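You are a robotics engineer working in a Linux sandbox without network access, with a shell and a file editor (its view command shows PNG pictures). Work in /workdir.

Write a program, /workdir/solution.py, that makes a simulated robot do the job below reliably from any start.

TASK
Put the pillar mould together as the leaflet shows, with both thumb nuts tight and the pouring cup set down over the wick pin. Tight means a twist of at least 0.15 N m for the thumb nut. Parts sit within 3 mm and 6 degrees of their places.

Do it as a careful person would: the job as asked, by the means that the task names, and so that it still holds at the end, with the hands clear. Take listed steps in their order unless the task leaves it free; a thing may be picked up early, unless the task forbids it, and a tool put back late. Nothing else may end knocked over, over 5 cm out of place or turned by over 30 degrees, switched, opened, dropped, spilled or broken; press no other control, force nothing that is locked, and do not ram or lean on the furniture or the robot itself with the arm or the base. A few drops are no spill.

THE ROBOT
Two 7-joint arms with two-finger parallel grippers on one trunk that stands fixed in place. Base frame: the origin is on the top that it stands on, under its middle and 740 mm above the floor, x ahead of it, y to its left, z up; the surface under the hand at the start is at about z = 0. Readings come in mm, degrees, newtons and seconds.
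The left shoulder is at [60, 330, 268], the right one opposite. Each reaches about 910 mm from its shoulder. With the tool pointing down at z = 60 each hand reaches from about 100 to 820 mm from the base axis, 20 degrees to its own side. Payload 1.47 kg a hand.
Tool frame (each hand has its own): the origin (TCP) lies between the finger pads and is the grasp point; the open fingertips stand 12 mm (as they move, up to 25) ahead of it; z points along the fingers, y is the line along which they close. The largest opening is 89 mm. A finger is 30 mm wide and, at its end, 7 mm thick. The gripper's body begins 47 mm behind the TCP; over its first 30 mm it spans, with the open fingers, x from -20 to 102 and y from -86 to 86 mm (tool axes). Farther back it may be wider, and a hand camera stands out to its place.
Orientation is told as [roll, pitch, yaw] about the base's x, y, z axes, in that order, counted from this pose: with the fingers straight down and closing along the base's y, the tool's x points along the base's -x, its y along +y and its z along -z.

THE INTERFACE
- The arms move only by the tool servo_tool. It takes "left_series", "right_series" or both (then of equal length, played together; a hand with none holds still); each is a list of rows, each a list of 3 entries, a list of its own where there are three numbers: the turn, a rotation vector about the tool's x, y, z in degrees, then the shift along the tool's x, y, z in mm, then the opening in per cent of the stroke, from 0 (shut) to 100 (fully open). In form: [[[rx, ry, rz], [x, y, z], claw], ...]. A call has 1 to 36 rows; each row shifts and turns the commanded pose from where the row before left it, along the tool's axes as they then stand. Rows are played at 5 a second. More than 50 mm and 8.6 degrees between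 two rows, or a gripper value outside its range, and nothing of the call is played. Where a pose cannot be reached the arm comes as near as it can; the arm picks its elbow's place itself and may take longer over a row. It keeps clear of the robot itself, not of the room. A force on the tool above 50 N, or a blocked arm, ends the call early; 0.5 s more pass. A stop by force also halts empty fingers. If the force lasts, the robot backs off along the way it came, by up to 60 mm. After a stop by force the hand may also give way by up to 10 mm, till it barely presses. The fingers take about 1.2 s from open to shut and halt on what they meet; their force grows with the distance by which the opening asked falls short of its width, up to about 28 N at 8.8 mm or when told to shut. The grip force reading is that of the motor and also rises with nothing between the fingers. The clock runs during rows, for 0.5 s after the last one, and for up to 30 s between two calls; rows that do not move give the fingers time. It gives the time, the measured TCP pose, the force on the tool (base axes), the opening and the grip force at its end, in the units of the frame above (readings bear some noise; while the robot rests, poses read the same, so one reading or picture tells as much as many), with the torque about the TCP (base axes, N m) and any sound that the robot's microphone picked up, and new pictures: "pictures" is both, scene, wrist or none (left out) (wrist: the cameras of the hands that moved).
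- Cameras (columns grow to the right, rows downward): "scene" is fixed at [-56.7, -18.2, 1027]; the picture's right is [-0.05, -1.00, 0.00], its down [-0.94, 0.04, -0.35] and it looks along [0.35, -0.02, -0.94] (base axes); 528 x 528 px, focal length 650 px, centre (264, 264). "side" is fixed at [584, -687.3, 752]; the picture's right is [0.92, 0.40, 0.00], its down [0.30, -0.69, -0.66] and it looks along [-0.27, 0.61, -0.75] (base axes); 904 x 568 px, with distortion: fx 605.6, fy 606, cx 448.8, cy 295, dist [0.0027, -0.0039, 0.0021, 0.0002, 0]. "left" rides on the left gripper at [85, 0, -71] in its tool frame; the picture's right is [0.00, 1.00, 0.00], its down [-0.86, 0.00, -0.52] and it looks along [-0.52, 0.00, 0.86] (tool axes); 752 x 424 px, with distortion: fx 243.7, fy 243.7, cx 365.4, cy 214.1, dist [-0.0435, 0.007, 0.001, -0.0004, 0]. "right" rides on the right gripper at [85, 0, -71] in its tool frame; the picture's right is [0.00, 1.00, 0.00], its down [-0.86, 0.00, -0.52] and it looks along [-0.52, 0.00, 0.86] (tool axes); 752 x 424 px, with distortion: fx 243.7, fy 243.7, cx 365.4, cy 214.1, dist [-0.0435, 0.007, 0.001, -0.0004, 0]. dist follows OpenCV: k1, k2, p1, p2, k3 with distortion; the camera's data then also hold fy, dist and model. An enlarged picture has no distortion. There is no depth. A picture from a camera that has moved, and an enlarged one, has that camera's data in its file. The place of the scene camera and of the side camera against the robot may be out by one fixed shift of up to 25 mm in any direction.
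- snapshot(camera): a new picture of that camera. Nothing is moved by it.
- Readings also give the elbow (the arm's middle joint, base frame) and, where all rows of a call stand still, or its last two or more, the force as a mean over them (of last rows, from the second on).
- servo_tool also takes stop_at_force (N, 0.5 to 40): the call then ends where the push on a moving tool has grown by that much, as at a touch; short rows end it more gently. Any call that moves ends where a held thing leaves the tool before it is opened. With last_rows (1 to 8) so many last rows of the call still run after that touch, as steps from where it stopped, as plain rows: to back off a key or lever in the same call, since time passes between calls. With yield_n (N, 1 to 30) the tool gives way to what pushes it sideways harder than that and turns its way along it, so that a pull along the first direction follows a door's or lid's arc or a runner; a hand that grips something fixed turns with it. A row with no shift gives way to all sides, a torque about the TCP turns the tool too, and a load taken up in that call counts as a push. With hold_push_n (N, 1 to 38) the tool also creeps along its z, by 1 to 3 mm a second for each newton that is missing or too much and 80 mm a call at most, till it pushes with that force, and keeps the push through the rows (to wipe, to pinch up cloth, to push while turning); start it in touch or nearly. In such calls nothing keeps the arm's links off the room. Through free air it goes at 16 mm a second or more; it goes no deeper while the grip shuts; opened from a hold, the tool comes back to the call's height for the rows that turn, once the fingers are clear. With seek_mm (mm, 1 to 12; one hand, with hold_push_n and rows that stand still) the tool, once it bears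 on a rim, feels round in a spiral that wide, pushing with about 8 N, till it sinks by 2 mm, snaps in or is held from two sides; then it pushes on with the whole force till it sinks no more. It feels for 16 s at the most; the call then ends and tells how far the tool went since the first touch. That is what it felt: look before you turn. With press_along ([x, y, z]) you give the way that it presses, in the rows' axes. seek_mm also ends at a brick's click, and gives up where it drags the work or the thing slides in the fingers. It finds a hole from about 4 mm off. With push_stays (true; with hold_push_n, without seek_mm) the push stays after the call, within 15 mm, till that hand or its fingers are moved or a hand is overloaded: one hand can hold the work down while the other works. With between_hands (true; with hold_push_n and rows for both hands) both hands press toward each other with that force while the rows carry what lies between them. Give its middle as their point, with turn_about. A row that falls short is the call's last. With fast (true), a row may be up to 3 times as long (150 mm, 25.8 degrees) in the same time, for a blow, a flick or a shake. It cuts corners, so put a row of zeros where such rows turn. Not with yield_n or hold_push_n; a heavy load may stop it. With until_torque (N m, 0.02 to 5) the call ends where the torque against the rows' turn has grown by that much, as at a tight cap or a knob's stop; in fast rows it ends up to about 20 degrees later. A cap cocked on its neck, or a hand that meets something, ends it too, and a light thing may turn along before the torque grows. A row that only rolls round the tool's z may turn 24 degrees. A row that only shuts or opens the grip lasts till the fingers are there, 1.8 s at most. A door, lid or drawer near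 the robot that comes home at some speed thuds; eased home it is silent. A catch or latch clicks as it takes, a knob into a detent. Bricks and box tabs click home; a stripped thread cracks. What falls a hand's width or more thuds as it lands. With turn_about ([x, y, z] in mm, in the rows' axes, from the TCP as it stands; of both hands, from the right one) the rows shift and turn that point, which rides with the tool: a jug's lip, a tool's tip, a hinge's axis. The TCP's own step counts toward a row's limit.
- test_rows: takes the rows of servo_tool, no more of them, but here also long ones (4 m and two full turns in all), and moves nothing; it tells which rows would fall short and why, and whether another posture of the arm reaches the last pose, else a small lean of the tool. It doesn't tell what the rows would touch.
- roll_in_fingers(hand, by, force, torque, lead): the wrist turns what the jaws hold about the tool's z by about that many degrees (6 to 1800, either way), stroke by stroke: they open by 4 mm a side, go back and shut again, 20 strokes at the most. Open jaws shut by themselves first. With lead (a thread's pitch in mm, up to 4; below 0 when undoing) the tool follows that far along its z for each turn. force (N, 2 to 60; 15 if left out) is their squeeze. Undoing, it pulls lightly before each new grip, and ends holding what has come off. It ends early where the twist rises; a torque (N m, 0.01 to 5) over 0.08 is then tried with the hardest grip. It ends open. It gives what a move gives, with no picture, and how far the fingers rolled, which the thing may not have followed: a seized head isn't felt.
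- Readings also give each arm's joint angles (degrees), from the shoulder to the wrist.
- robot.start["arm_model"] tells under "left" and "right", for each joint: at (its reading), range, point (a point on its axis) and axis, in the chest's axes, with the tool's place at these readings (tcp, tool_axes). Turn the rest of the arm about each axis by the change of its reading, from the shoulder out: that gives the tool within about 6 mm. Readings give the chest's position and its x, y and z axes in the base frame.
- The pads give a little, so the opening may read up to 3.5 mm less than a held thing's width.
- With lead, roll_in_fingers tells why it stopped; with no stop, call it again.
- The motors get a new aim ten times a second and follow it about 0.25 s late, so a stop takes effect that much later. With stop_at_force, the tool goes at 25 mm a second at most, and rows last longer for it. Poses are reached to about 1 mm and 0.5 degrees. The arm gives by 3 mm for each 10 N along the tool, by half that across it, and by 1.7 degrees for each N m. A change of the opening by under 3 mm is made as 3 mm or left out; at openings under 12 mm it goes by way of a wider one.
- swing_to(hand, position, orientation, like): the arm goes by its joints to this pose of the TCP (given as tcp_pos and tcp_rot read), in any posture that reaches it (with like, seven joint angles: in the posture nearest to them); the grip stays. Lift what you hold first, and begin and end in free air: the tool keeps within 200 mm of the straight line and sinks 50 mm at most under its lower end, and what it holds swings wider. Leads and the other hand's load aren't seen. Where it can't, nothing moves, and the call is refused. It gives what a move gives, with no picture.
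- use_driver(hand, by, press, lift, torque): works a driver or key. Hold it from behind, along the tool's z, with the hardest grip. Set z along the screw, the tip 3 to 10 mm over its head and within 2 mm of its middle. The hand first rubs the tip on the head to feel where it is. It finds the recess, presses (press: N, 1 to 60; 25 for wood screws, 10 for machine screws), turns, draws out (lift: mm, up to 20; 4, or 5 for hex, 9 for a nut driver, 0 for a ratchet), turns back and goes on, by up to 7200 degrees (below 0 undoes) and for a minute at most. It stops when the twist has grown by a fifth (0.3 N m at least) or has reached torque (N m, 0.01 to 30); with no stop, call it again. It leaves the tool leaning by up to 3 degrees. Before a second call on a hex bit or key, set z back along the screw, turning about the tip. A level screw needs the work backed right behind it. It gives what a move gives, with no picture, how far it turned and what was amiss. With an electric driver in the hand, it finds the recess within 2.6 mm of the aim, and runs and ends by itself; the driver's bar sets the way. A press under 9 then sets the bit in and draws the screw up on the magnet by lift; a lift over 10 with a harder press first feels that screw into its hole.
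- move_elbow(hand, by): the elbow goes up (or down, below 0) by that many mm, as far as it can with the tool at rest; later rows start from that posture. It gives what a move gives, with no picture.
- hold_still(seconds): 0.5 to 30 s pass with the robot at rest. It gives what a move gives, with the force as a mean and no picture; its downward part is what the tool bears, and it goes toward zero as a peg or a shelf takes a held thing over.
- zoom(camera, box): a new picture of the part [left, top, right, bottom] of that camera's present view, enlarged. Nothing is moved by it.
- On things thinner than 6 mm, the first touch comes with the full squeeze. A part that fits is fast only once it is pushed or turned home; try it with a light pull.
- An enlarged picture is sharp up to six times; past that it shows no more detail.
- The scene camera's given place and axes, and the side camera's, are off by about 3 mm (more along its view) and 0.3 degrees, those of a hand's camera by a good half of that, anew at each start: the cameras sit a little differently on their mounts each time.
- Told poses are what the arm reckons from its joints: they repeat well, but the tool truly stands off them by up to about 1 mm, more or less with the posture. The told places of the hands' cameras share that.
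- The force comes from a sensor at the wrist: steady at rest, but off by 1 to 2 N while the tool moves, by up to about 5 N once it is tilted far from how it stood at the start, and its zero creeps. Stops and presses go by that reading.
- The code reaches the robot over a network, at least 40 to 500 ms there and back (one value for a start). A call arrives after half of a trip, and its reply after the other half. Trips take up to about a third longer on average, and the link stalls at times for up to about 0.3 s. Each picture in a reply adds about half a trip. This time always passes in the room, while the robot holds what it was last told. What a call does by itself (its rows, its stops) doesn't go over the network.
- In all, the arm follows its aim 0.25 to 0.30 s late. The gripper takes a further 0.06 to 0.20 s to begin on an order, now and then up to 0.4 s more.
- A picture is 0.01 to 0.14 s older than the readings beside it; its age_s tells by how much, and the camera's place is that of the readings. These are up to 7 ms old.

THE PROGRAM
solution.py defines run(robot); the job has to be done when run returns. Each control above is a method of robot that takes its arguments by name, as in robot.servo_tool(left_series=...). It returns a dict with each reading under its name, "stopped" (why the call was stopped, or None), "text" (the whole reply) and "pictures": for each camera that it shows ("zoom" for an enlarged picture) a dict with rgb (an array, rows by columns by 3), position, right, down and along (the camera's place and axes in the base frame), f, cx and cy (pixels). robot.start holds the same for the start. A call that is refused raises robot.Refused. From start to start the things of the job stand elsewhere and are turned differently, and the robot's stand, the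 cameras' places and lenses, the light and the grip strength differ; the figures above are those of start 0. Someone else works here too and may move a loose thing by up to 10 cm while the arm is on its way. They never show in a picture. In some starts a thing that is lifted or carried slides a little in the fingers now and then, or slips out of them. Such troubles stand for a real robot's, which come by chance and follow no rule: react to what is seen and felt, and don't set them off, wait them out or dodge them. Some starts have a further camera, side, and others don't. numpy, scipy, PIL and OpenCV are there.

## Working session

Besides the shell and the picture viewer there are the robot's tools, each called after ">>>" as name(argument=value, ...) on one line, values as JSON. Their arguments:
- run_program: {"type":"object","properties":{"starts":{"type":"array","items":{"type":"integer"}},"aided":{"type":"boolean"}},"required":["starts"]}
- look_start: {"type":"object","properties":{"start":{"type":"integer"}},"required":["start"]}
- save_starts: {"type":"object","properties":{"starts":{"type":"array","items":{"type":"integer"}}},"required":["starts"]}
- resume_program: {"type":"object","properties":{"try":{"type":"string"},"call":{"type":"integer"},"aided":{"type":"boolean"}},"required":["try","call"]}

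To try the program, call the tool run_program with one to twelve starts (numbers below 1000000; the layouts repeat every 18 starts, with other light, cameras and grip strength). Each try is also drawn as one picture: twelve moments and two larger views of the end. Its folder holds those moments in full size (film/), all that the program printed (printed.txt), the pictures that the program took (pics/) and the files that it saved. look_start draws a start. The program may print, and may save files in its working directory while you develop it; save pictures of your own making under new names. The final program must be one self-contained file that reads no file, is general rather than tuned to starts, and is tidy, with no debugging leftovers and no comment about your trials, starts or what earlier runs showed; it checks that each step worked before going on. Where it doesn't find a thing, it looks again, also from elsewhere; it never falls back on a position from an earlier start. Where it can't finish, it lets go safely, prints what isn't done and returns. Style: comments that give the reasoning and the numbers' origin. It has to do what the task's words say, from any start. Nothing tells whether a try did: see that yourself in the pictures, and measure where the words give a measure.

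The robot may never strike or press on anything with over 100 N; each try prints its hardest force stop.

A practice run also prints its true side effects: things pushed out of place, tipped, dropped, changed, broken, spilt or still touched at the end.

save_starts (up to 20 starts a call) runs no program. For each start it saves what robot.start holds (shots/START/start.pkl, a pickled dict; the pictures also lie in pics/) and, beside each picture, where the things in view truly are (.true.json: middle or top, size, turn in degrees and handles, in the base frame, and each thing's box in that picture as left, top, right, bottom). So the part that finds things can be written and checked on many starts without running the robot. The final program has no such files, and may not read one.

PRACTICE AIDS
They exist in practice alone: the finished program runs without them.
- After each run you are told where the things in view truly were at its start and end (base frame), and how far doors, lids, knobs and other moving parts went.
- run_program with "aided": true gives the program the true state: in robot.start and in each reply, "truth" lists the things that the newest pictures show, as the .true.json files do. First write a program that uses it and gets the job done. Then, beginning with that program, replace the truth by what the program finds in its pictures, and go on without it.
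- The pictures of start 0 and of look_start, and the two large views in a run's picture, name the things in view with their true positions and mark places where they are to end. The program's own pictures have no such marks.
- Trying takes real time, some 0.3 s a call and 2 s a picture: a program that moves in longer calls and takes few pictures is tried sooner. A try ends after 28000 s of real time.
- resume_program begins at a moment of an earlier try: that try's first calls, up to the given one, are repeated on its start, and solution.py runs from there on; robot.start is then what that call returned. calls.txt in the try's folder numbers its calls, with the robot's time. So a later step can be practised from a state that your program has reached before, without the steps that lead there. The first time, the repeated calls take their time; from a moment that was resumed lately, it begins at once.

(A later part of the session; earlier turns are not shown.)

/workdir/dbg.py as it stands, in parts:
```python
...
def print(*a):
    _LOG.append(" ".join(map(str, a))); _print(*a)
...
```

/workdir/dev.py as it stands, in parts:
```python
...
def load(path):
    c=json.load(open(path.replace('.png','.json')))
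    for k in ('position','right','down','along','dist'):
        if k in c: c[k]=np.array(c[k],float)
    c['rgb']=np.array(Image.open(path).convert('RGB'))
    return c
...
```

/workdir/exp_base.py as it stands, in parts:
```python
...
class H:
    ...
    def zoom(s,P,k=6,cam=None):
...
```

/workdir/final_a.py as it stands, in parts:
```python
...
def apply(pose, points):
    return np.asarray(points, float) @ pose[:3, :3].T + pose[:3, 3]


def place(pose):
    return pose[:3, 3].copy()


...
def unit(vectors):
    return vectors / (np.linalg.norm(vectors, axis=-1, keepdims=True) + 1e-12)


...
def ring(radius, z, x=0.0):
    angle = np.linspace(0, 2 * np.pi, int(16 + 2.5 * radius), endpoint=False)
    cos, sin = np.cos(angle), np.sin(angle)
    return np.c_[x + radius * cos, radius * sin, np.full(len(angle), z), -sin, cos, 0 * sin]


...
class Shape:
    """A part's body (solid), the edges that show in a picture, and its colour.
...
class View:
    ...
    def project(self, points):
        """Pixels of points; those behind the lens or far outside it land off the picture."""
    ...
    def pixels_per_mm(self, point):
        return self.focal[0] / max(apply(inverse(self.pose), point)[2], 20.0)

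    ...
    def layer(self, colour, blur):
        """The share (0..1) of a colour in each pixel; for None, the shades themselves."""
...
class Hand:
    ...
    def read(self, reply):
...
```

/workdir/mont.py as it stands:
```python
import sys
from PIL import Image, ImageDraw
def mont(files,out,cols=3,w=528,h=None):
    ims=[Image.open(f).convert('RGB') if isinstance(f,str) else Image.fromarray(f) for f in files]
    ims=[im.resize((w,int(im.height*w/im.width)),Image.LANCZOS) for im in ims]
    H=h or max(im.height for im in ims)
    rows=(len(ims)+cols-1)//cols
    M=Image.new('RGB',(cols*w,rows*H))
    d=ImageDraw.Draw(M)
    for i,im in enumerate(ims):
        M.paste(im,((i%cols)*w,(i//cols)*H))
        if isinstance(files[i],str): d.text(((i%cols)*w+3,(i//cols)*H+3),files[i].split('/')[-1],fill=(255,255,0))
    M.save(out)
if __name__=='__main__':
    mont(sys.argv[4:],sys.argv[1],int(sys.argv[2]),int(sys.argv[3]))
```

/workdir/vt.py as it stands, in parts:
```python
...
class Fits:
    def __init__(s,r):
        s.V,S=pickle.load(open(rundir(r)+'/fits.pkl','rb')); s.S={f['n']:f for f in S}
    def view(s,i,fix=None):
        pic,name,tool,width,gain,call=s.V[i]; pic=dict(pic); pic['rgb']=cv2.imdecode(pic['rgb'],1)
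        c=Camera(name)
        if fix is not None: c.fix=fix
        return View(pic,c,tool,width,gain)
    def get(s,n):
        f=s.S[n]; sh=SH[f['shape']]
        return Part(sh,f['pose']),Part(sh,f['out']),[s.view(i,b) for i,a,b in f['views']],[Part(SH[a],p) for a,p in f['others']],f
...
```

```bash
cd /workdir && grep -E "roll|sight_base<(tighten|inspect|sight_pin)" runs/053_start203/log.txt | tail -32 | cut -c1-200
```

```text
   fit30 sight_base<inspect mould base (362.87,79.96,69.49) yaw -89.91 tilt 0.01 share 0.95 moved (0.4,0.1,-0.0) (-0.0,-0.0,-0.0)
   fit42 sight_base<inspect mould base (362.39,80.16,69.50) yaw -90.04 tilt 0.02 share 0.97 moved (-0.3,0.0,0.0) (0.0,-0.0,0.0)
   fit51 sight_base<inspect mould base (362.25,80.21,69.50) yaw -90.01 tilt 0.02 share 0.95 moved (-0.2,0.1,0.0) (0.0,0.0,-0.0)
   fit59 sight_base<inspect mould base (362.73,79.84,69.50) yaw -89.88 tilt 0.02 share 0.95 moved (-0.3,0.2,-0.0) (-0.0,0.0,-0.3)
   fit111 sight_base<inspect mould base (362.41,79.69,69.50) yaw -89.99 tilt 0.01 share 0.96 moved (-0.4,-0.1,0.0) (-0.0,-0.0,-0.2)
   fit113 sight_base<tighten mould base (362.37,79.64,69.50) yaw -89.98 tilt 0.01 share 0.96 moved (-0.0,-0.0,0.0) (-0.0,-0.0,0.0)
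#324 t518 roll<tighten R (362.5,23.8,147.1) (0.6,0.3,149.9) F(0.0,-0.1,0.1) Tz0.03 w38.8 by=720 torq=0.21 lead=1.0 ['fingers rolled: 720.0', 'strokes: 5']
   fit114 sight_base<tighten mould base (362.21,79.69,69.50) yaw -89.96 tilt 0.01 share 0.95 moved (-0.2,0.0,0.0) (-0.0,-0.0,0.0)
#329 t571 roll<tighten R (362.6,24.0,145.2) (0.3,0.7,149.5) F(0.1,-0.3,0.2) Tz0.03 w38.8 by=720 torq=0.21 lead=1.0 ['fingers rolled: 720.0', 'strokes: 5']
   fit115 sight_base<tighten mould base (362.62,79.89,69.50) yaw -89.96 tilt 0.01 share 0.93 moved (0.4,0.2,0.0) (-0.0,-0.0,0.0)
#334 t626 roll<tighten R (362.3,23.8,141.7) (-0.7,0.7,149.8) F(0.3,-0.1,0.1) Tz0.02 w38.4 by=720 torq=0.21 lead=1.0 ['fingers rolled: 720.0', 'strokes: 5']
   fit116 sight_base<tighten mould base (362.44,79.88,69.50) yaw -89.98 tilt 0.01 share 0.95 moved (-0.2,-0.0,0.0) (-0.0,-0.0,-0.0)
#339 t643 roll<tighten R (362.6,23.6,144.5) (0.0,-0.4,-179.0) F(0.3,-0.2,-0.1) Tz0.02 w38.4 by=720 torq=0.21 lead=1.0 STOP the twist at the wrist rose to the torque asked for ['fingers rolled: 26.0', 
   fit117 sight_base<inspect mould base (362.73,79.81,69.50) yaw -90.07 tilt 0.01 share 0.95 moved (0.3,-0.1,0.0) (0.0,-0.0,-0.1)
   fit125 sight_base<inspect mould base (361.94,80.23,69.50) yaw -89.94 tilt 0.02 share 0.97 moved (-0.3,0.5,-0.0) (0.0,0.0,0.3)
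   fit127 sight_base<tighten mould base (361.89,80.29,69.50) yaw -89.95 tilt 0.02 share 0.96 moved (-0.1,0.1,0.0) (0.0,0.0,-0.0)
#388 t744 roll<tighten L (361.0,136.9,146.6) (-0.4,0.2,-30.2) F(-0.5,0.3,-1.2) Tz0.0 w38.8 by=720 torq=0.21 lead=1.0 ['fingers rolled: 720.0', 'strokes: 5']
   fit128 sight_base<tighten mould base (361.28,80.55,69.50) yaw -89.42 tilt 0.02 share 0.92 moved (-0.6,0.3,0.0) (0.0,0.0,0.5)
#393 t800 roll<tighten L (359.9,136.9,144.3) (0.1,-0.5,-30.2) F(-0.5,0.5,-1.4) Tz0.0 w38.8 by=720 torq=0.21 lead=1.0 ['fingers rolled: 720.0', 'strokes: 5']
   fit129 sight_base<tighten mould base (361.24,80.63,69.50) yaw -89.25 tilt 0.02 share 0.84 moved (-0.0,0.1,0.0) (0.0,0.0,0.2)
#398 t854 roll<tighten L (359.6,136.8,142.0) (0.6,-0.1,-30.5) F(-0.3,0.3,-1.3) Tz0.02 w38.8 by=720 torq=0.21 lead=1.0 ['fingers rolled: 720.0', 'strokes: 5']
   fit130 sight_base<tighten mould base (360.73,81.01,69.50) yaw -89.01 tilt 0.02 share 0.88 moved (-0.5,0.4,0.0) (-0.0,0.0,0.2)
#403 t879 roll<tighten L (361.7,134.4,144.3) (0.3,0.0,124.6) F(-0.1,0.2,-1.3) Tz0.0 w39.6 by=720 torq=0.21 lead=1.0 STOP the twist at the wrist rose to the torque asked for ['fingers rolled: 10.0', 's
   fit131 sight_base<inspect mould base (360.87,81.32,69.50) yaw -88.98 tilt 0.02 share 0.97 moved (0.1,0.3,0.0) (0.0,0.0,0.0)
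   fit133 sight_base<tighten mould base (360.68,81.17,69.50) yaw -89.00 tilt 0.02 share 0.94 moved (-0.2,-0.1,0.0) (0.0,-0.0,-0.0)
#415 t903 roll<tighten L (362.1,24.1,143.7) (0.0,0.0,115.9) F(-0.1,0.2,-1.4) Tz0.0 w38.8 by=720 torq=0.21 lead=1.0 STOP the twist at the wrist rose to the torque asked for ['fingers rolled: 1.0', 'str
   fit134 sight_base<inspect mould base (360.56,81.21,69.50) yaw -89.00 tilt 0.02 share 0.95 moved (-0.1,0.0,0.0) (-0.0,-0.0,-0.0)
   fit136 sight_base<sight_pin mould base (360.59,81.20,69.50) yaw -88.99 tilt 0.02 share 0.97 moved (0.0,-0.0,0.0) (-0.0,-0.0,0.0)
   fit137 sight_base<sight_pin mould base (360.62,81.19,69.50) yaw -89.01 tilt 0.02 share 0.95 moved (0.0,-0.0,0.0) (0.0,-0.0,-0.0)
   fit167 sight_base<inspect mould base (360.98,81.43,69.50) yaw -89.00 tilt 0.03 share 0.97 moved (0.2,-0.2,-0.0) (0.0,0.0,0.0)
   fit169 sight_base<sight_pin mould base (360.97,81.42,69.50) yaw -89.01 tilt 0.03 share 0.96 moved (-0.0,-0.0,-0.0) (0.0,0.0,-0.0)
   fit170 sight_base<sight_pin mould base (360.74,81.15,69.50) yaw -88.98 tilt 0.03 share 0.94 moved (-0.2,-0.3,-0.0) (0.0,0.0,0.0)
```

```bash
cd /workdir && sed -n '295,316p;334,340p' runs/052_start203/calls.txt | cut -c1-100 | tr '\n' ';'; echo; awk '{print $1,$2,$4}' runs/052_start205/calls.txt | sed -n '60,215p' | awk '{printf "%s:%s ",$1,substr($3,1,4)}'; ls runs/052_start205/pics | head -60 | tr '\n' ' '
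```

```text
295 417.6 s servo_tool;296 420.1 s servo_tool;297 471.5 s roll_in_fingers;298 472.6 s hold_still;299 472.7 s zoom;300 473.7 s servo_tool;301 474.6 s servo_tool;302 526.2 s roll_in_fingers;303 527.3 s hold_still;304 527.4 s zoom;305 528.5 s servo_tool;306 529.3 s servo_tool;307 580.7 s roll_in_fingers;308 581.8 s hold_still;309 581.9 s zoom;310 583.0 s servo_tool;311 583.8 s servo_tool;312 597.0 s roll_in_fingers;313 598.0 s servo_tool;314 599.2 s hold_still;315 599.3 s zoom;316 599.5 s zoom;334 617.6 s hold_still;335 617.8 s zoom;336 618.8 s servo_tool;337 621.4 s servo_tool;338 633.8 s roll_in_fingers;339 634.9 s servo_tool;340 636.0 s hold_still;
60:swin 61:test 62:hold 63:zoom 64:zoom 65:serv 66:serv 67:serv 68:serv 69:serv 70:serv 71:hold 72:zoom 73:zoom 74:serv 75:serv 76:serv 77:serv 78:serv 79:serv 80:hold 81:zoom 82:zoom 83:serv 84:serv 85:serv 86:serv 87:serv 88:serv 89:hold 90:zoom 91:zoom 92:serv 93:serv 94:serv 95:serv 96:serv 97:serv 98:hold 99:zoom 100:zoom 101:serv 102:serv 103:serv 104:serv 105:serv 106:serv 107:hold 108:zoom 109:zoom 110:serv 111:serv 112:serv 113:serv 114:serv 115:serv 116:hold 117:zoom 118:zoom 119:serv 120:serv 121:serv 122:serv 123:serv 124:serv 125:hold 126:zoom 127:zoom 128:serv 129:serv 130:serv 131:serv 132:serv 133:serv 134:hold 135:zoom 136:zoom 137:serv 138:serv 139:serv 140:serv 141:serv 142:serv 143:hold 144:zoom 145:zoom 146:serv 147:serv 148:serv 149:serv 150:serv 151:serv 152:hold 153:serv 154:swin 155:test 156:serv 157:serv 158:serv 159:serv 160:swin 161:serv 162:swin 163:hold 164:snap 165:hold 166:snap 167:zoom 168:snap 169:snap 170:zoom 171:zoom 172:zoom 173:zoom 174:zoom 175:zoom 176:zoom 177:zoom 178:zoom 179:zoom 180:swin 181:swin 182:hold 183:zoom 184:swin 185:test 186:serv 187:serv 188:hold 189:zoom 190:serv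 191:serv 192:serv 193:serv 194:serv 195:serv 196:swin 197:test 198:hold 199:zoom 200:zoom 201:serv 202:serv 203:serv 204:serv 205:serv 206:serv 207:hold 208:zoom 209:zoom 210:serv 211:serv 212:serv 213:serv 214:serv 215:serv 000_left.json 000_left.png 000_right.json 000_right.png 000_scene.json 000_scene.png 000_side.json 000_side.png 006_right.json 006_right.png 008_left.json 008_left.png 009_zoom.json 009_zoom.png 015_zoom.json 015_zoom.png 019_zoom.json 019_zoom.png 023_zoom.json 023_zoom.png 028_zoom.json 028_zoom.png 032_zoom.json 032_zoom.png 036_zoom.json 036_zoom.png 041_right.json 041_right.png 043_left.json 043_left.png 044_zoom.json 044_zoom.png 046_zoom.json 046_zoom.png 047_zoom.json 047_zoom.png 048_zoom.json 048_zoom.png 049_zoom.json 049_zoom.png 050_zoom.json 050_zoom.png 051_zoom.json 051_zoom.png 053_zoom.json 053_zoom.png 054_zoom.json 054_zoom.png 060_zoom.json 060_zoom.png 067_zoom.json 067_zoom.png 079_zoom.json 079_zoom.png 081_zoom.json 081_zoom.png 091_zoom.json 091_zoom.png 092_zoom.json 092_zoom.png 
```

```bash
cd /workdir; cat exp_base.py | head -30; python3 - <<'EOF'
import cv2,numpy as np
ims=[cv2.imread(f'/workdir/runs/052_start205/pics/{n}_zoom.png') for n in ('067','079','081','091','092')if __import__('os').path.exists(f'/workdir/runs/052_start205/pics/{n}_zoom.png')]
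import os
print(sorted(f for f in os.listdir('/workdir/runs/052_start205/pics') if f.endswith('png'))[20:70])
EOF
```

```text
import numpy as np, pickle, math
from scipy.spatial.transform import Rotation as Rot
R0=np.diag([-1.,1.,-1.])
def rpy(r,p,y): return Rot.from_euler('xyz',[r,p,y],degrees=True).as_matrix()@R0
def to_rpy(R): return Rot.from_matrix(R@R0.T).as_euler('xyz',degrees=True)
class H:
    def __init__(s,robot,name):
        s.robot=robot; s.name=name; s.claw=100; s.read(robot.start); s.cp=s.p.copy(); s.cR=s.R.copy(); s.log=[]
    def read(s,r):
        n=s.name; s.r=r; s.p=np.array(r[n+'_tcp_pos']); s.R=rpy(*r[n+'_tcp_rot']); s.q=r[n+'_joint angles']
    def show(s,tag=''):
        n=s.name;r=s.r
        print(tag,n,'t',r['t'],r[n+'_tcp_pos'],r[n+'_tcp_rot'],'cmd',s.cp.round(1),'q',s.q,'el',r[n+'_elbow'],'F',r[n+'_ft_force'],'T',r[n+'_torque'],'w',r[n+'_width'],r[n+'_gripper_force'],r['stopped'])
        extra=[l for l in r['text'].split('\n') if not l.startswith(('left_','right_','t:','chest'))]
        if extra: print('    ',extra)
    def rows(s,rows,**kw):
        r=s.robot.servo_tool(**{s.name+'_series':rows},**kw); s.read(r)
        if r['stopped']: s.cp=s.p.copy(); s.cR=s.R.copy()
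        return r
    def go(s,p=None,R=None,claw=None,step=30,turn=8,still=0,tag='',**kw):
        p=s.cp if p is None else np.array(p,float); R=s.cR if R is None else R
        if claw is not None: s.claw=claw
        rv=Rot.from_matrix(s.cR.T@R).as_rotvec(degrees=True)
        n=max(1,math.ceil(max(np.linalg.norm(p-s.cp)/step,np.linalg.norm(rv)/turn)))
        rows=[];d=(p-s.cp)/n;Rc=s.cR
        for i in range(n):
            rows.append([list(map(float,rv/n)),list(map(float,Rc.T@d)),s.claw]); Rc=Rc@Rot.from_rotvec(rv/n,degrees=True).as_matrix()
        rows+= [[[0,0,0],[0,0,0],s.claw]]*still
        s.cp=p.copy(); s.cR=R.copy()
        for i in range(0,len(rows),36):
['050_zoom.png', '051_zoom.png', '053_zoom.png', '054_zoom.png', '060_zoom.png', '067_zoom.png', '079_zoom.png', '081_zoom.png', '091_zoom.png', '092_zoom.png', '101_zoom.png', '102_zoom.png', '111_zoom.png', '112_zoom.png', '121_zoom.png', '122_zoom.png', '131_zoom.png', '132_zoom.png', '141_zoom.png', '142_zoom.png', '151_zoom.png', '152_zoom.png', '161_zoom.png', '162_zoom.png', '171_zoom.png', '172_zoom.png', '194_right.png', '196_left.png', '197_zoom.png', '198_right.png', '199_left.png', '200_zoom.png', '201_zoom.png', '202_zoom.png', '203_zoom.png', '204_zoom.png', '205_zoom.png', '206_zoom.png', '207_zoom.png', '208_zoom.png', '209_zoom.png', '214_zoom.png', '220_zoom.png', '231_zoom.png', '232_zoom.png', '241_zoom.png', '242_zoom.png', '253_zoom.png', '254_zoom.png', '257_zoom.png']
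```

```bash
cd /workdir && python3 - <<'EOF'
import cv2,numpy as np
ims=[cv2.resize(cv2.imread(f'/workdir/runs/052_start205/pics/{n}_zoom.png'),None,fx=0.55,fy=0.55,interpolation=cv2.INTER_AREA) for n in ('079','091','092','101','171','172','241','242','254')]
cv2.imwrite('v/f.png',np.vstack([np.hstack(ims[k:k+3]) for k in (0,3,6)]))
EOF
```

```text
(no output)
```

View /workdir/v/f.png

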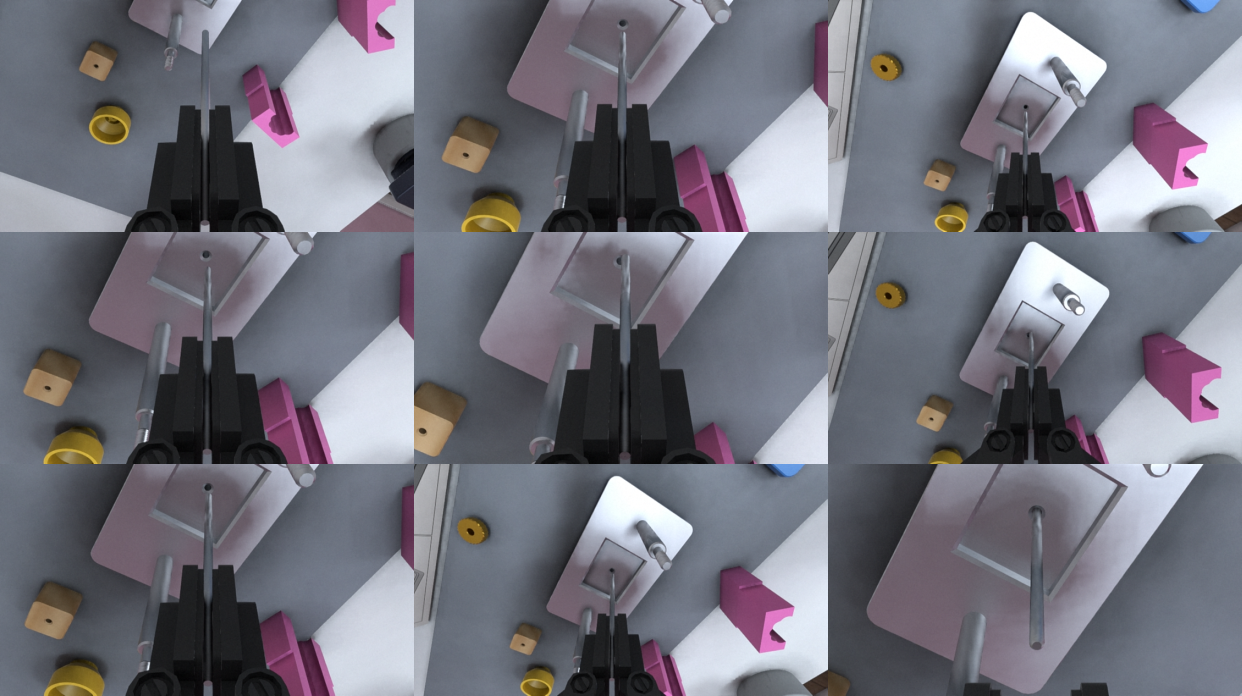

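```bash
cd /workdir && python3 - <<'EOF'
import json,numpy as np
for n in ('079','091','101','111','121','131','141','151','161','171','231','241','254'):
    j=json.load(open(f'/workdir/runs/052_start205/pics/{n}_zoom.json')); print(n,j['position'],round(j['f']))
EOF
sed -n '62,100p' runs/052_start205/calls.txt | awk '{printf "%s:%s:%s ",$1,$2,substr($4,1,4)}'; echo; ./L 53_205 | sed -n '/wick pin/,$p' | grep -n -m40 -E "insert|sight_load|home_in|lower" | cut -c1-170 | head -24
```

```text
079 [405.7, -140.8, 353.6] 627
091 [406.3, -141.6, 221.8] 628
101 [405.1, -141.8, 220.9] 632
111 [407.3, -138.9, 215.8] 596
121 [405.3, -142.9, 221.7] 636
131 [404.9, -141.9, 221.9] 636
141 [397.2, -126.3, 234.9] 770
151 [395.0, -123.9, 235.4] 783
161 [398.6, -130.9, 234.6] 770
171 [394.4, -130.0, 234.8] 770
231 [404.8, -141.3, 355.0] 631
241 [405.9, -141.8, 222.5] 636
254 [405.9, -140.9, 264.7] 1070
62:102.1:hold 63:102.3:zoom 64:102.7:zoom 65:104.6:serv 66:110.0:serv 67:112.3:serv 68:113.2:serv 69:114.2:serv 70:115.1:serv 71:116.4:hold 72:116.6:zoom 73:117.0:zoom 74:118.1:serv 75:119.0:serv 76:120.0:serv 77:121.0:serv 78:122.4:serv 79:123.3:serv 80:124.6:hold 81:124.8:zoom 82:125.2:zoom 83:126.5:serv 84:127.5:serv 85:128.4:serv 86:129.4:serv 87:130.7:serv 88:131.7:serv 89:132.9:hold 90:133.1:zoom 91:133.5:zoom 92:134.8:serv 93:135.8:serv 94:136.8:serv 95:137.7:serv 96:139.2:serv 97:140.2:serv 98:141.4:hold 99:141.6:zoom 100:141.9:zoom 
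32:   fit18 sight_load<sight wick pin (363.23,-68.79,230.37) yaw -29.81 tilt 0.14 share 0.90 moved (-0.0,-0.2,-0.1) (0.0,0.0,0.0)
34:#65 t104 move<lower L (368.2,-62.8,283.0) (0.1,0.1,120.2) F(-0.2,0.3,0.0) Tz0.0 w4.0
35:#66 t109 feel<lower L (367.9,-62.9,171.1) (0.1,0.1,120.2) F(-0.4,0.1,0.0) Tz0.0 w4.0 stop=4
36:#67 t112 feel<insert L (368.1,-63.2,142.6) (0.1,0.1,120.2) F(-0.1,-0.1,0.7) Tz0.0 w4.0 stop=2 TOUCH
37:#68 t112 move<insert L (367.4,-62.6,151.6) (0.1,0.2,120.2) F(-0.3,0.2,-0.1) Tz0.0 w4.0
38:#69 t114 move<lower L (363.3,-70.0,151.4) (0.1,0.1,120.2) F(-0.3,0.0,-0.1) Tz0.0 w4.0
39:#70 t114 feel<lower L (363.5,-70.0,151.6) (0.1,0.1,120.2) F(-0.3,0.1,-0.3) Tz0.0 w4.0 stop=4
40:   fit20 sight_load<sight wick pin (363.49,-70.06,98.33) yaw -29.83 tilt 0.18 share 0.85 moved (0.1,-0.0,0.2) (-0.0,-0.0,0.0)
42:#74 t117 feel<home_in L (363.6,-70.2,150.4) (0.1,0.1,120.2) F(-0.2,0.2,0.1) Tz0.0 w4.0 stop=4
43:#75 t118 feel<home_in L (363.4,-69.9,148.3) (0.1,0.1,120.2) F(0.0,-0.1,0.0) Tz0.0 w4.0 stop=4
44:#76 t119 feel<home_in L (363.4,-70.0,146.2) (0.1,0.1,120.2) F(0.0,0.2,-0.2) Tz0.01 w4.0 stop=4
45:#77 t120 feel<home_in L (363.5,-69.9,144.1) (0.1,0.1,120.2) F(0.0,0.0,-0.1) Tz0.0 w4.0 stop=4
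46:#78 t123 feel<insert L (363.2,-69.8,127.4) (0.1,0.1,119.7) F(-0.3,0.0,0.5) Tz0.01 w4.0 stop=4 TOUCH
64:   fit26 sight_load<sight mould half (349.88,-70.10,208.06) yaw 90.05 tilt 0.41 share 0.97 moved (0.3,-0.2,-0.4) (-0.2,-0.1,-0.1)
66:#105 t161 move<lower L (344.0,-70.2,249.1) (-0.1,-0.1,179.9) F(0.0,-0.1,-0.7) Tz0.01 w45.9
67:#106 t166 feel<lower L (343.6,-70.1,124.8) (-0.1,-0.1,179.9) F(0.1,-0.1,-0.5) Tz0.01 w45.9 stop=4
68:   fit28 sight_load<sight mould half (349.34,-69.88,83.38) yaw 90.06 tilt 0.44 share 0.93 moved (-0.0,-0.0,0.1) (0.0,-0.1,-0.0)
70:#110 t169 feel<home_in L (346.9,-69.9,122.7) (-0.1,0.3,179.9) F(0.2,0.0,-0.8) Tz0.0 w45.9 stop=8
71:#111 t170 feel<home_in L (345.4,-70.9,121.3) (-0.1,0.4,179.9) F(0.1,0.2,-0.7) Tz0.01 w45.9 stop=8
72:#112 t171 feel<home_in L (345.6,-70.6,118.8) (-0.1,0.3,179.9) F(0.1,-0.1,-0.8) Tz0.01 w45.9 stop=8
73:#113 t172 feel<home_in L (345.6,-69.6,117.0) (-0.1,0.3,180.0) F(0.0,-0.2,-0.7) Tz0.0 w45.9 stop=8
74:#114 t175 feel<insert L (346.0,-71.2,108.5) (-0.2,0.3,179.9) F(0.4,0.1,0.6) Tz0.01 w45.9 stop=8 TOUCH
92:   fit34 sight_load<sight mould half (378.64,-69.83,208.95) yaw -89.51 tilt 0.29 share 0.98 moved (0.8,0.0,-1.1) (0.0,-0.3,-0.2)
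94:#142 t213 move<lower R (382.2,-70.5,249.4) (0.2,0.1,-179.7) F(-0.1,0.4,-0.9) Tz0.01 w45.9
```

```bash
cd /workdir && python3 - <<'EOF'
import cv2,numpy as np
ims=[]
for n in ('079','231','091','241','101','111','121','131','141'):
    im=cv2.imread(f'/workdir/runs/052_start205/pics/{n}_zoom.png'); ims.append(cv2.resize(im[0:424,346:406],None,fx=2,fy=2,interpolation=cv2.INTER_CUBIC))
cv2.imwrite('v/f.png',np.hstack([np.pad(i,((0,0),(0,4),(0,0))) for i in ims]))
EOF
```

```text
(no output)
```

View /workdir/v/f.png

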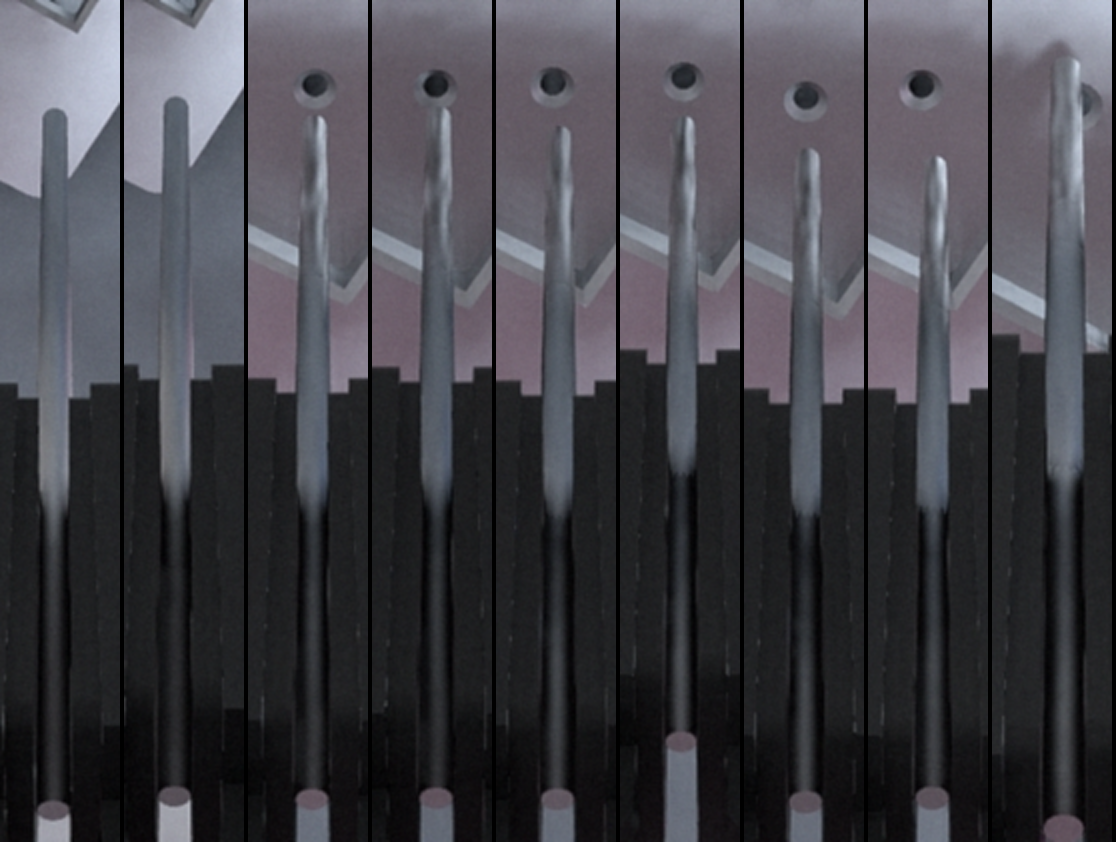

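```bash
cd /workdir && cat > solution.py <<'EOF'
import numpy as np, cv2
def run(robot):
    s = robot.start
    print({k: s[k] for k in s if k.startswith("left_") or k == "stopped"})
    ims = [robot.zoom(camera="left", box=[302, 120, 428, 191])["pictures"]["zoom"]["rgb"]]
    full = robot.snapshot(camera="left")["pictures"]["left"]
    P = np.array([363, -70, 30.0])
    for name in ("left", "side", "scene"):
        try:
            p = robot.snapshot(camera=name)["pictures"][name]
        except Exception as e:
            print(e); continue
        d = P - p["position"]; z = d @ p["along"]
        u, v = p["cx"] + p["f"] * (d @ p["right"]) / z, p["cy"] + p["f"] * (d @ p["down"]) / z
        h, w = p["rgb"].shape[:2]
        ims.append(robot.zoom(camera=name, box=[int(u - w / 12), int(v - h / 12), int(u + w / 12), int(v + h / 12)])["pictures"]["zoom"]["rgb"])
    ims = [cv2.resize(i, None, fx=424 / i.shape[0], fy=424 / i.shape[0]) for i in ims[1:]]
    ims = [i[:, i.shape[1] // 2 - 200:i.shape[1] // 2 + 200] for i in ims]
    cv2.imwrite("look.png", np.hstack(ims)[..., ::-1])
EOF
```

```text
(no output)
```

>>> resume_program(try="052_start205", call=78)

```text
start 205: the program ran to its end; ended at 125 s after 8 calls; force stops 0; side effects: pillar pin is still touched; picture: runs/054_start205/film.png
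truly, at the start (base frame, mm): wick pin middle [413.0, 80.0, 75.0], turned -90.0 degrees; mould half middle [221.0, -116.0, 49.0], turned -45.0 degrees; mould half middle [230.0, 19.0, 49.0], turned -17.0 degrees; clamp collar middle [298.0, -290.0, 21.0], turned -90.0 degrees; top plate middle [403.0, -290.0, 21.0], turned -90.0 degrees; pouring cup middle [368.0, 150.0, 25.0], turned -46.0 degrees; thumb nut middle [506.0, -34.0, 16.0], turned 52.0 degrees; thumb nut middle [410.0, -403.0, 16.0], turned 47.0 degrees; pillar mould leaflet middle [640.0, -70.0, 133.0], turned -90.0 degrees; mould base middle [363.0, -70.0, 70.0], turned -90.0 degrees; grey work board middle [373.0, -70.0, 17.0], turned -90.0 degrees
truly, at the end (base frame, mm): wick pin middle [361.0, -69.0, 89.0], turned -120.0 degrees; mould half middle [221.0, -116.0, 49.0], turned -45.0 degrees; mould half middle [230.0, 19.0, 49.0], turned -17.0 degrees; clamp collar middle [298.0, -290.0, 21.0], turned -90.0 degrees; top plate middle [403.0, -290.0, 21.0], turned -90.0 degrees; pouring cup middle [368.0, 150.0, 25.0], turned -46.0 degrees; thumb nut middle [506.0, -34.0, 16.0], turned 52.0 degrees; thumb nut middle [410.0, -403.0, 16.0], turned 47.0 degrees; mould base middle [363.0, -70.0, 70.0], turned -90.0 degrees; grey work board middle [373.0, -70.0, 17.0], turned -90.0 degrees; pillar mould leaflet middle [640.0, -70.0, 133.0], turned -90.0 degrees
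{'stopped': "stopped in row 3 (left hand): the force on the tool changed by as much as was asked; the commanded pose now lies on the row's line, as far along as the tool got", 'left_tcp_pos': [362.3, -70.5, 142.1], 'left_tcp_rot': [-0.1, 0.3, 120.2], 'left_ft_force': [-0.2, 0.1, 0.4], 'left_torque': [0.02, -0.01, 0.0], 'left_width': 4.0, 'left_gripper_force': 25.8, 'left_joint angles': [40.1, 11.8, 13.5, 117.6, -3.6, 50.6, -4.2], 'left_elbow': [136.1, 250.2, 544.1]}
```

```bash
cd /workdir && cp final_a.py solution.py; ls -d runs/054* ; cp runs/054*/look.png v/f.png
```

```text
runs/054_start205
```

View /workdir/v/f.png

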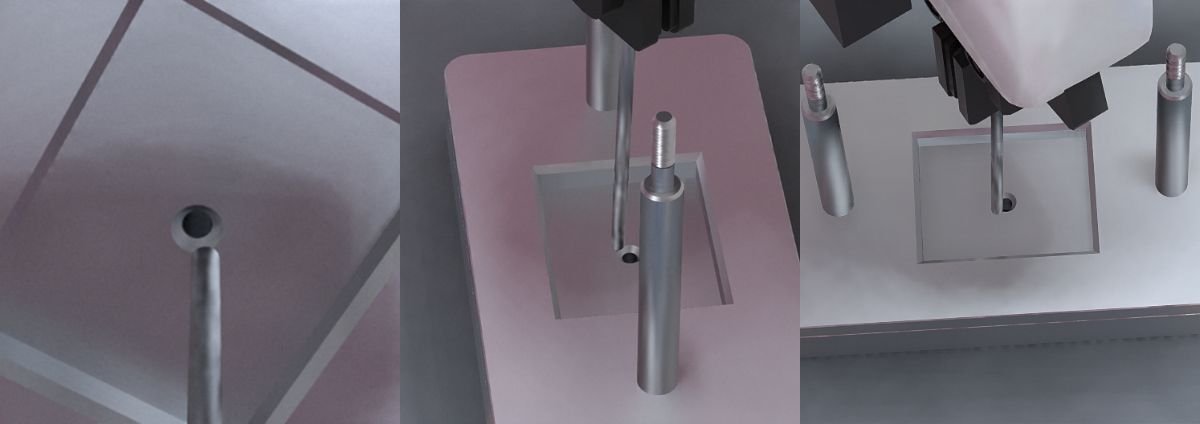

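```bash
cd /workdir && cat > t28.py <<'EOF'
from vt import *
import os
def end_shift(pin,view,others):
    """how far along the pin its lower end shows (mm, + = longer)"""
    long=Shape("x",(-2,-2,0),(2,2,1),lambda x,y,z:z>9,[ring(1,0)]) if 0 else None
    zs=np.arange(-20,30,0.25)
    pts=apply(pin.pose,np.c_[0*zs,0*zs,zs]); px=view.project(pts)
    side=unit(np.cross(pin.axis,view.eye-pts))
    im=view.layer(None,0.7)
    def at(o): return cv2.remap(im,view.project(pts+o*side).astype(np.float32)[None],None,cv2.INTER_LINEAR)[0]
    c=sum(np.linalg.norm(at(s*1.0)-at(s*3.0),axis=1) for s in (1,-1))/2
    return zs,c
out=[]
for d in sorted(glob.glob('/workdir/runs/0[3-5]*_start*')):
    if not os.path.exists(d+'/fits.pkl') or not os.path.exists(d+'/log.txt'): continue
    L=open(d+'/log.txt').read().split('\n')
    if any('DROP' in l for l in L) or 'DROP' in open(d+'/printed.txt').read(): continue
    ls=[l for l in L if 'sight_load<' in l and 'wick pin' in l]
    first=[i for i,l in enumerate(L) if 'inspect<fit_part wick' in l]
    if not first: continue
    pokes=sum('feel<insert' in l and 'stop=4' in l for l in L[:first[0]])
    r=os.path.basename(d).replace('_start','_')
    out.append((r,pokes,len(ls)))
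print(len(out),collections.Counter(p for _,p,_ in out)); print([(r,p,n) for r,p,n in out if p>1 or n>2])
EOF
python3 t28.py; sed -n '/^class Load/,/^class /p' src/50_bench.py | head -40
```

```text
49 Counter({1: 49})
[('049_126', 1, 5)]
class Load:
    """A part that the tool has just shut on. pose is the part's in the tool's frame."""

    def __init__(self, part, grasp, tool, width):
        self.shape, self.grasp, self.width, self.origin = part.shape, grasp, width, part.pose
        # The pads centre and square the part; along their faces it stays as it was met.
        error = inverse(part.pose @ grasp.pose) @ tool
        self.pose = inverse(grasp.pose @ shift(place(error) * (1, 0, 1))
                            @ turn(Y, rotation_vector(error)[1]))

    def at(self, tool):
        return Part(self.shape, tool @ self.pose)

    def squash(self):
        """The halves are rubber: in the grip they narrow to the fingers' opening."""
        narrowing = np.diag([1, self.width / self.grasp.width if self.shape is HALF else 1, 1, 1])
        return self.grasp.pose @ narrowing @ inverse(self.grasp.pose)


def grasps_from_above(shape):
    """The grasps with which an upright part can be put into the mould."""
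    if shape is HALF:
        # By the narrow end, set back so that the 30 mm pads miss the other half.
        return [Grasp((0, 17, 58), s * X, -Z, 50) for s in (1, -1)]
    if not shape.is_round:
        # A thin part is held the more safely, the farther the fingertips reach below it. The
        # collar is taken off its middle, since the palm comes down as far as the wick pin's top.
        return [Grasp((x, 0, z), s * Y, -Z, 2 * shape.high[1], cost)
                for x in ((31, -31) if shape is COLLAR else (0,)) for s in (1, -1)
                for z, cost in ((-4, 0), (1, 3), (3.5, 8))]
    height, width = {NUT: (2.5, 25.4), CUP: (16, 46), PIN: (PIN_LENGTH - 34, 4)}[shape]
    return [Grasp((0, 0, height), spin[:3, 1], -Z, width) for spin in around(30)]


def holds(part):
    """Where the pads may close on a part: the point, the closing direction, the width and
    how far the fingertips may go past the point, the firmest hold first."""
    shape = part.shape
    if shape is HALF:
        return [(*hold, (16, 9, 4, -1)) for hold in [((0, 11, 62), X, 50), ((0, 11, 20), X, 56),
```

```bash
cd /workdir && cat >> t28.py <<'EOF'
import matplotlib
EOF
sed -i '$d' t28.py; cat > t29.py <<'EOF'
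from vt import *
import os
def profile(pin,view):
    zs=np.arange(-25,30,0.25)
    pts=apply(pin.pose,np.c_[0*zs,0*zs,zs])
    side=unit(np.cross(pin.axis,view.eye-pts))
    im=view.layer(None,0.7)
    def at(o): return cv2.remap(im,view.project(pts+o*side).astype(np.float32)[None],None,cv2.INTER_LINEAR)[0]
    return zs,at
tiles=[];names=[]
for d in sorted(glob.glob('/workdir/runs/0[45]*_start*')):
    if not os.path.exists(d+'/fits.pkl') or not os.path.exists(d+'/log.txt'): continue
    if 'DROP' in open(d+'/printed.txt').read(): continue
    L=open(d+'/log.txt').read().split('\n')
    ls=[l for l in L if 'sight_load<' in l and 'wick pin' in l]
    if not ls: continue
    r=os.path.basename(d).replace('_start','_'); F=Fits(r); col=[]
    for l in (ls[0],ls[-1]):
        g,p,views,others,f=F.get(int(l.split()[0][3:])); v=views[0]
        c=v.project(place(p.pose)); s=v.pixels_per_mm(place(p.pose)); k=9/s
        M=np.array([[k,0,25-k*c[0]],[0,k,60-k*c[1]]]); im=cv2.warpAffine(np.clip(v.rgb,0,255).astype(np.uint8),M,(50,150),flags=cv2.INTER_CUBIC)
        im[60,:8]=(255,0,0); im[60,-8:]=(255,0,0); im[:8,25]=(255,0,0); col.append(im)
    tiles.append(np.vstack(col)); names.append(r)
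print(names)
n=(len(tiles)+1)//2; tiles+= [0*tiles[0]]*(2*n-len(tiles))
im=np.vstack([np.hstack([np.pad(t,((0,6),(0,2),(0,0))) for t in tiles[k:k+n]]) for k in (0,n)])
cv2.imwrite('v/f.png',cv2.resize(im,None,fx=1.6,fy=1.6)[...,::-1])
EOF
python3 t29.py
```

```text
['047_47', '047_48', '047_49', '047_50', '047_52', '047_53', '047_54', '047_55', '049_126', '049_127', '049_128', '049_129', '049_130', '049_132', '049_133', '049_134', '049_135', '049_136', '049_137', '049_139', '050_117', '050_123', '050_126', '050_132', '050_133', '050_134', '053_203', '053_205', '053_208']
```

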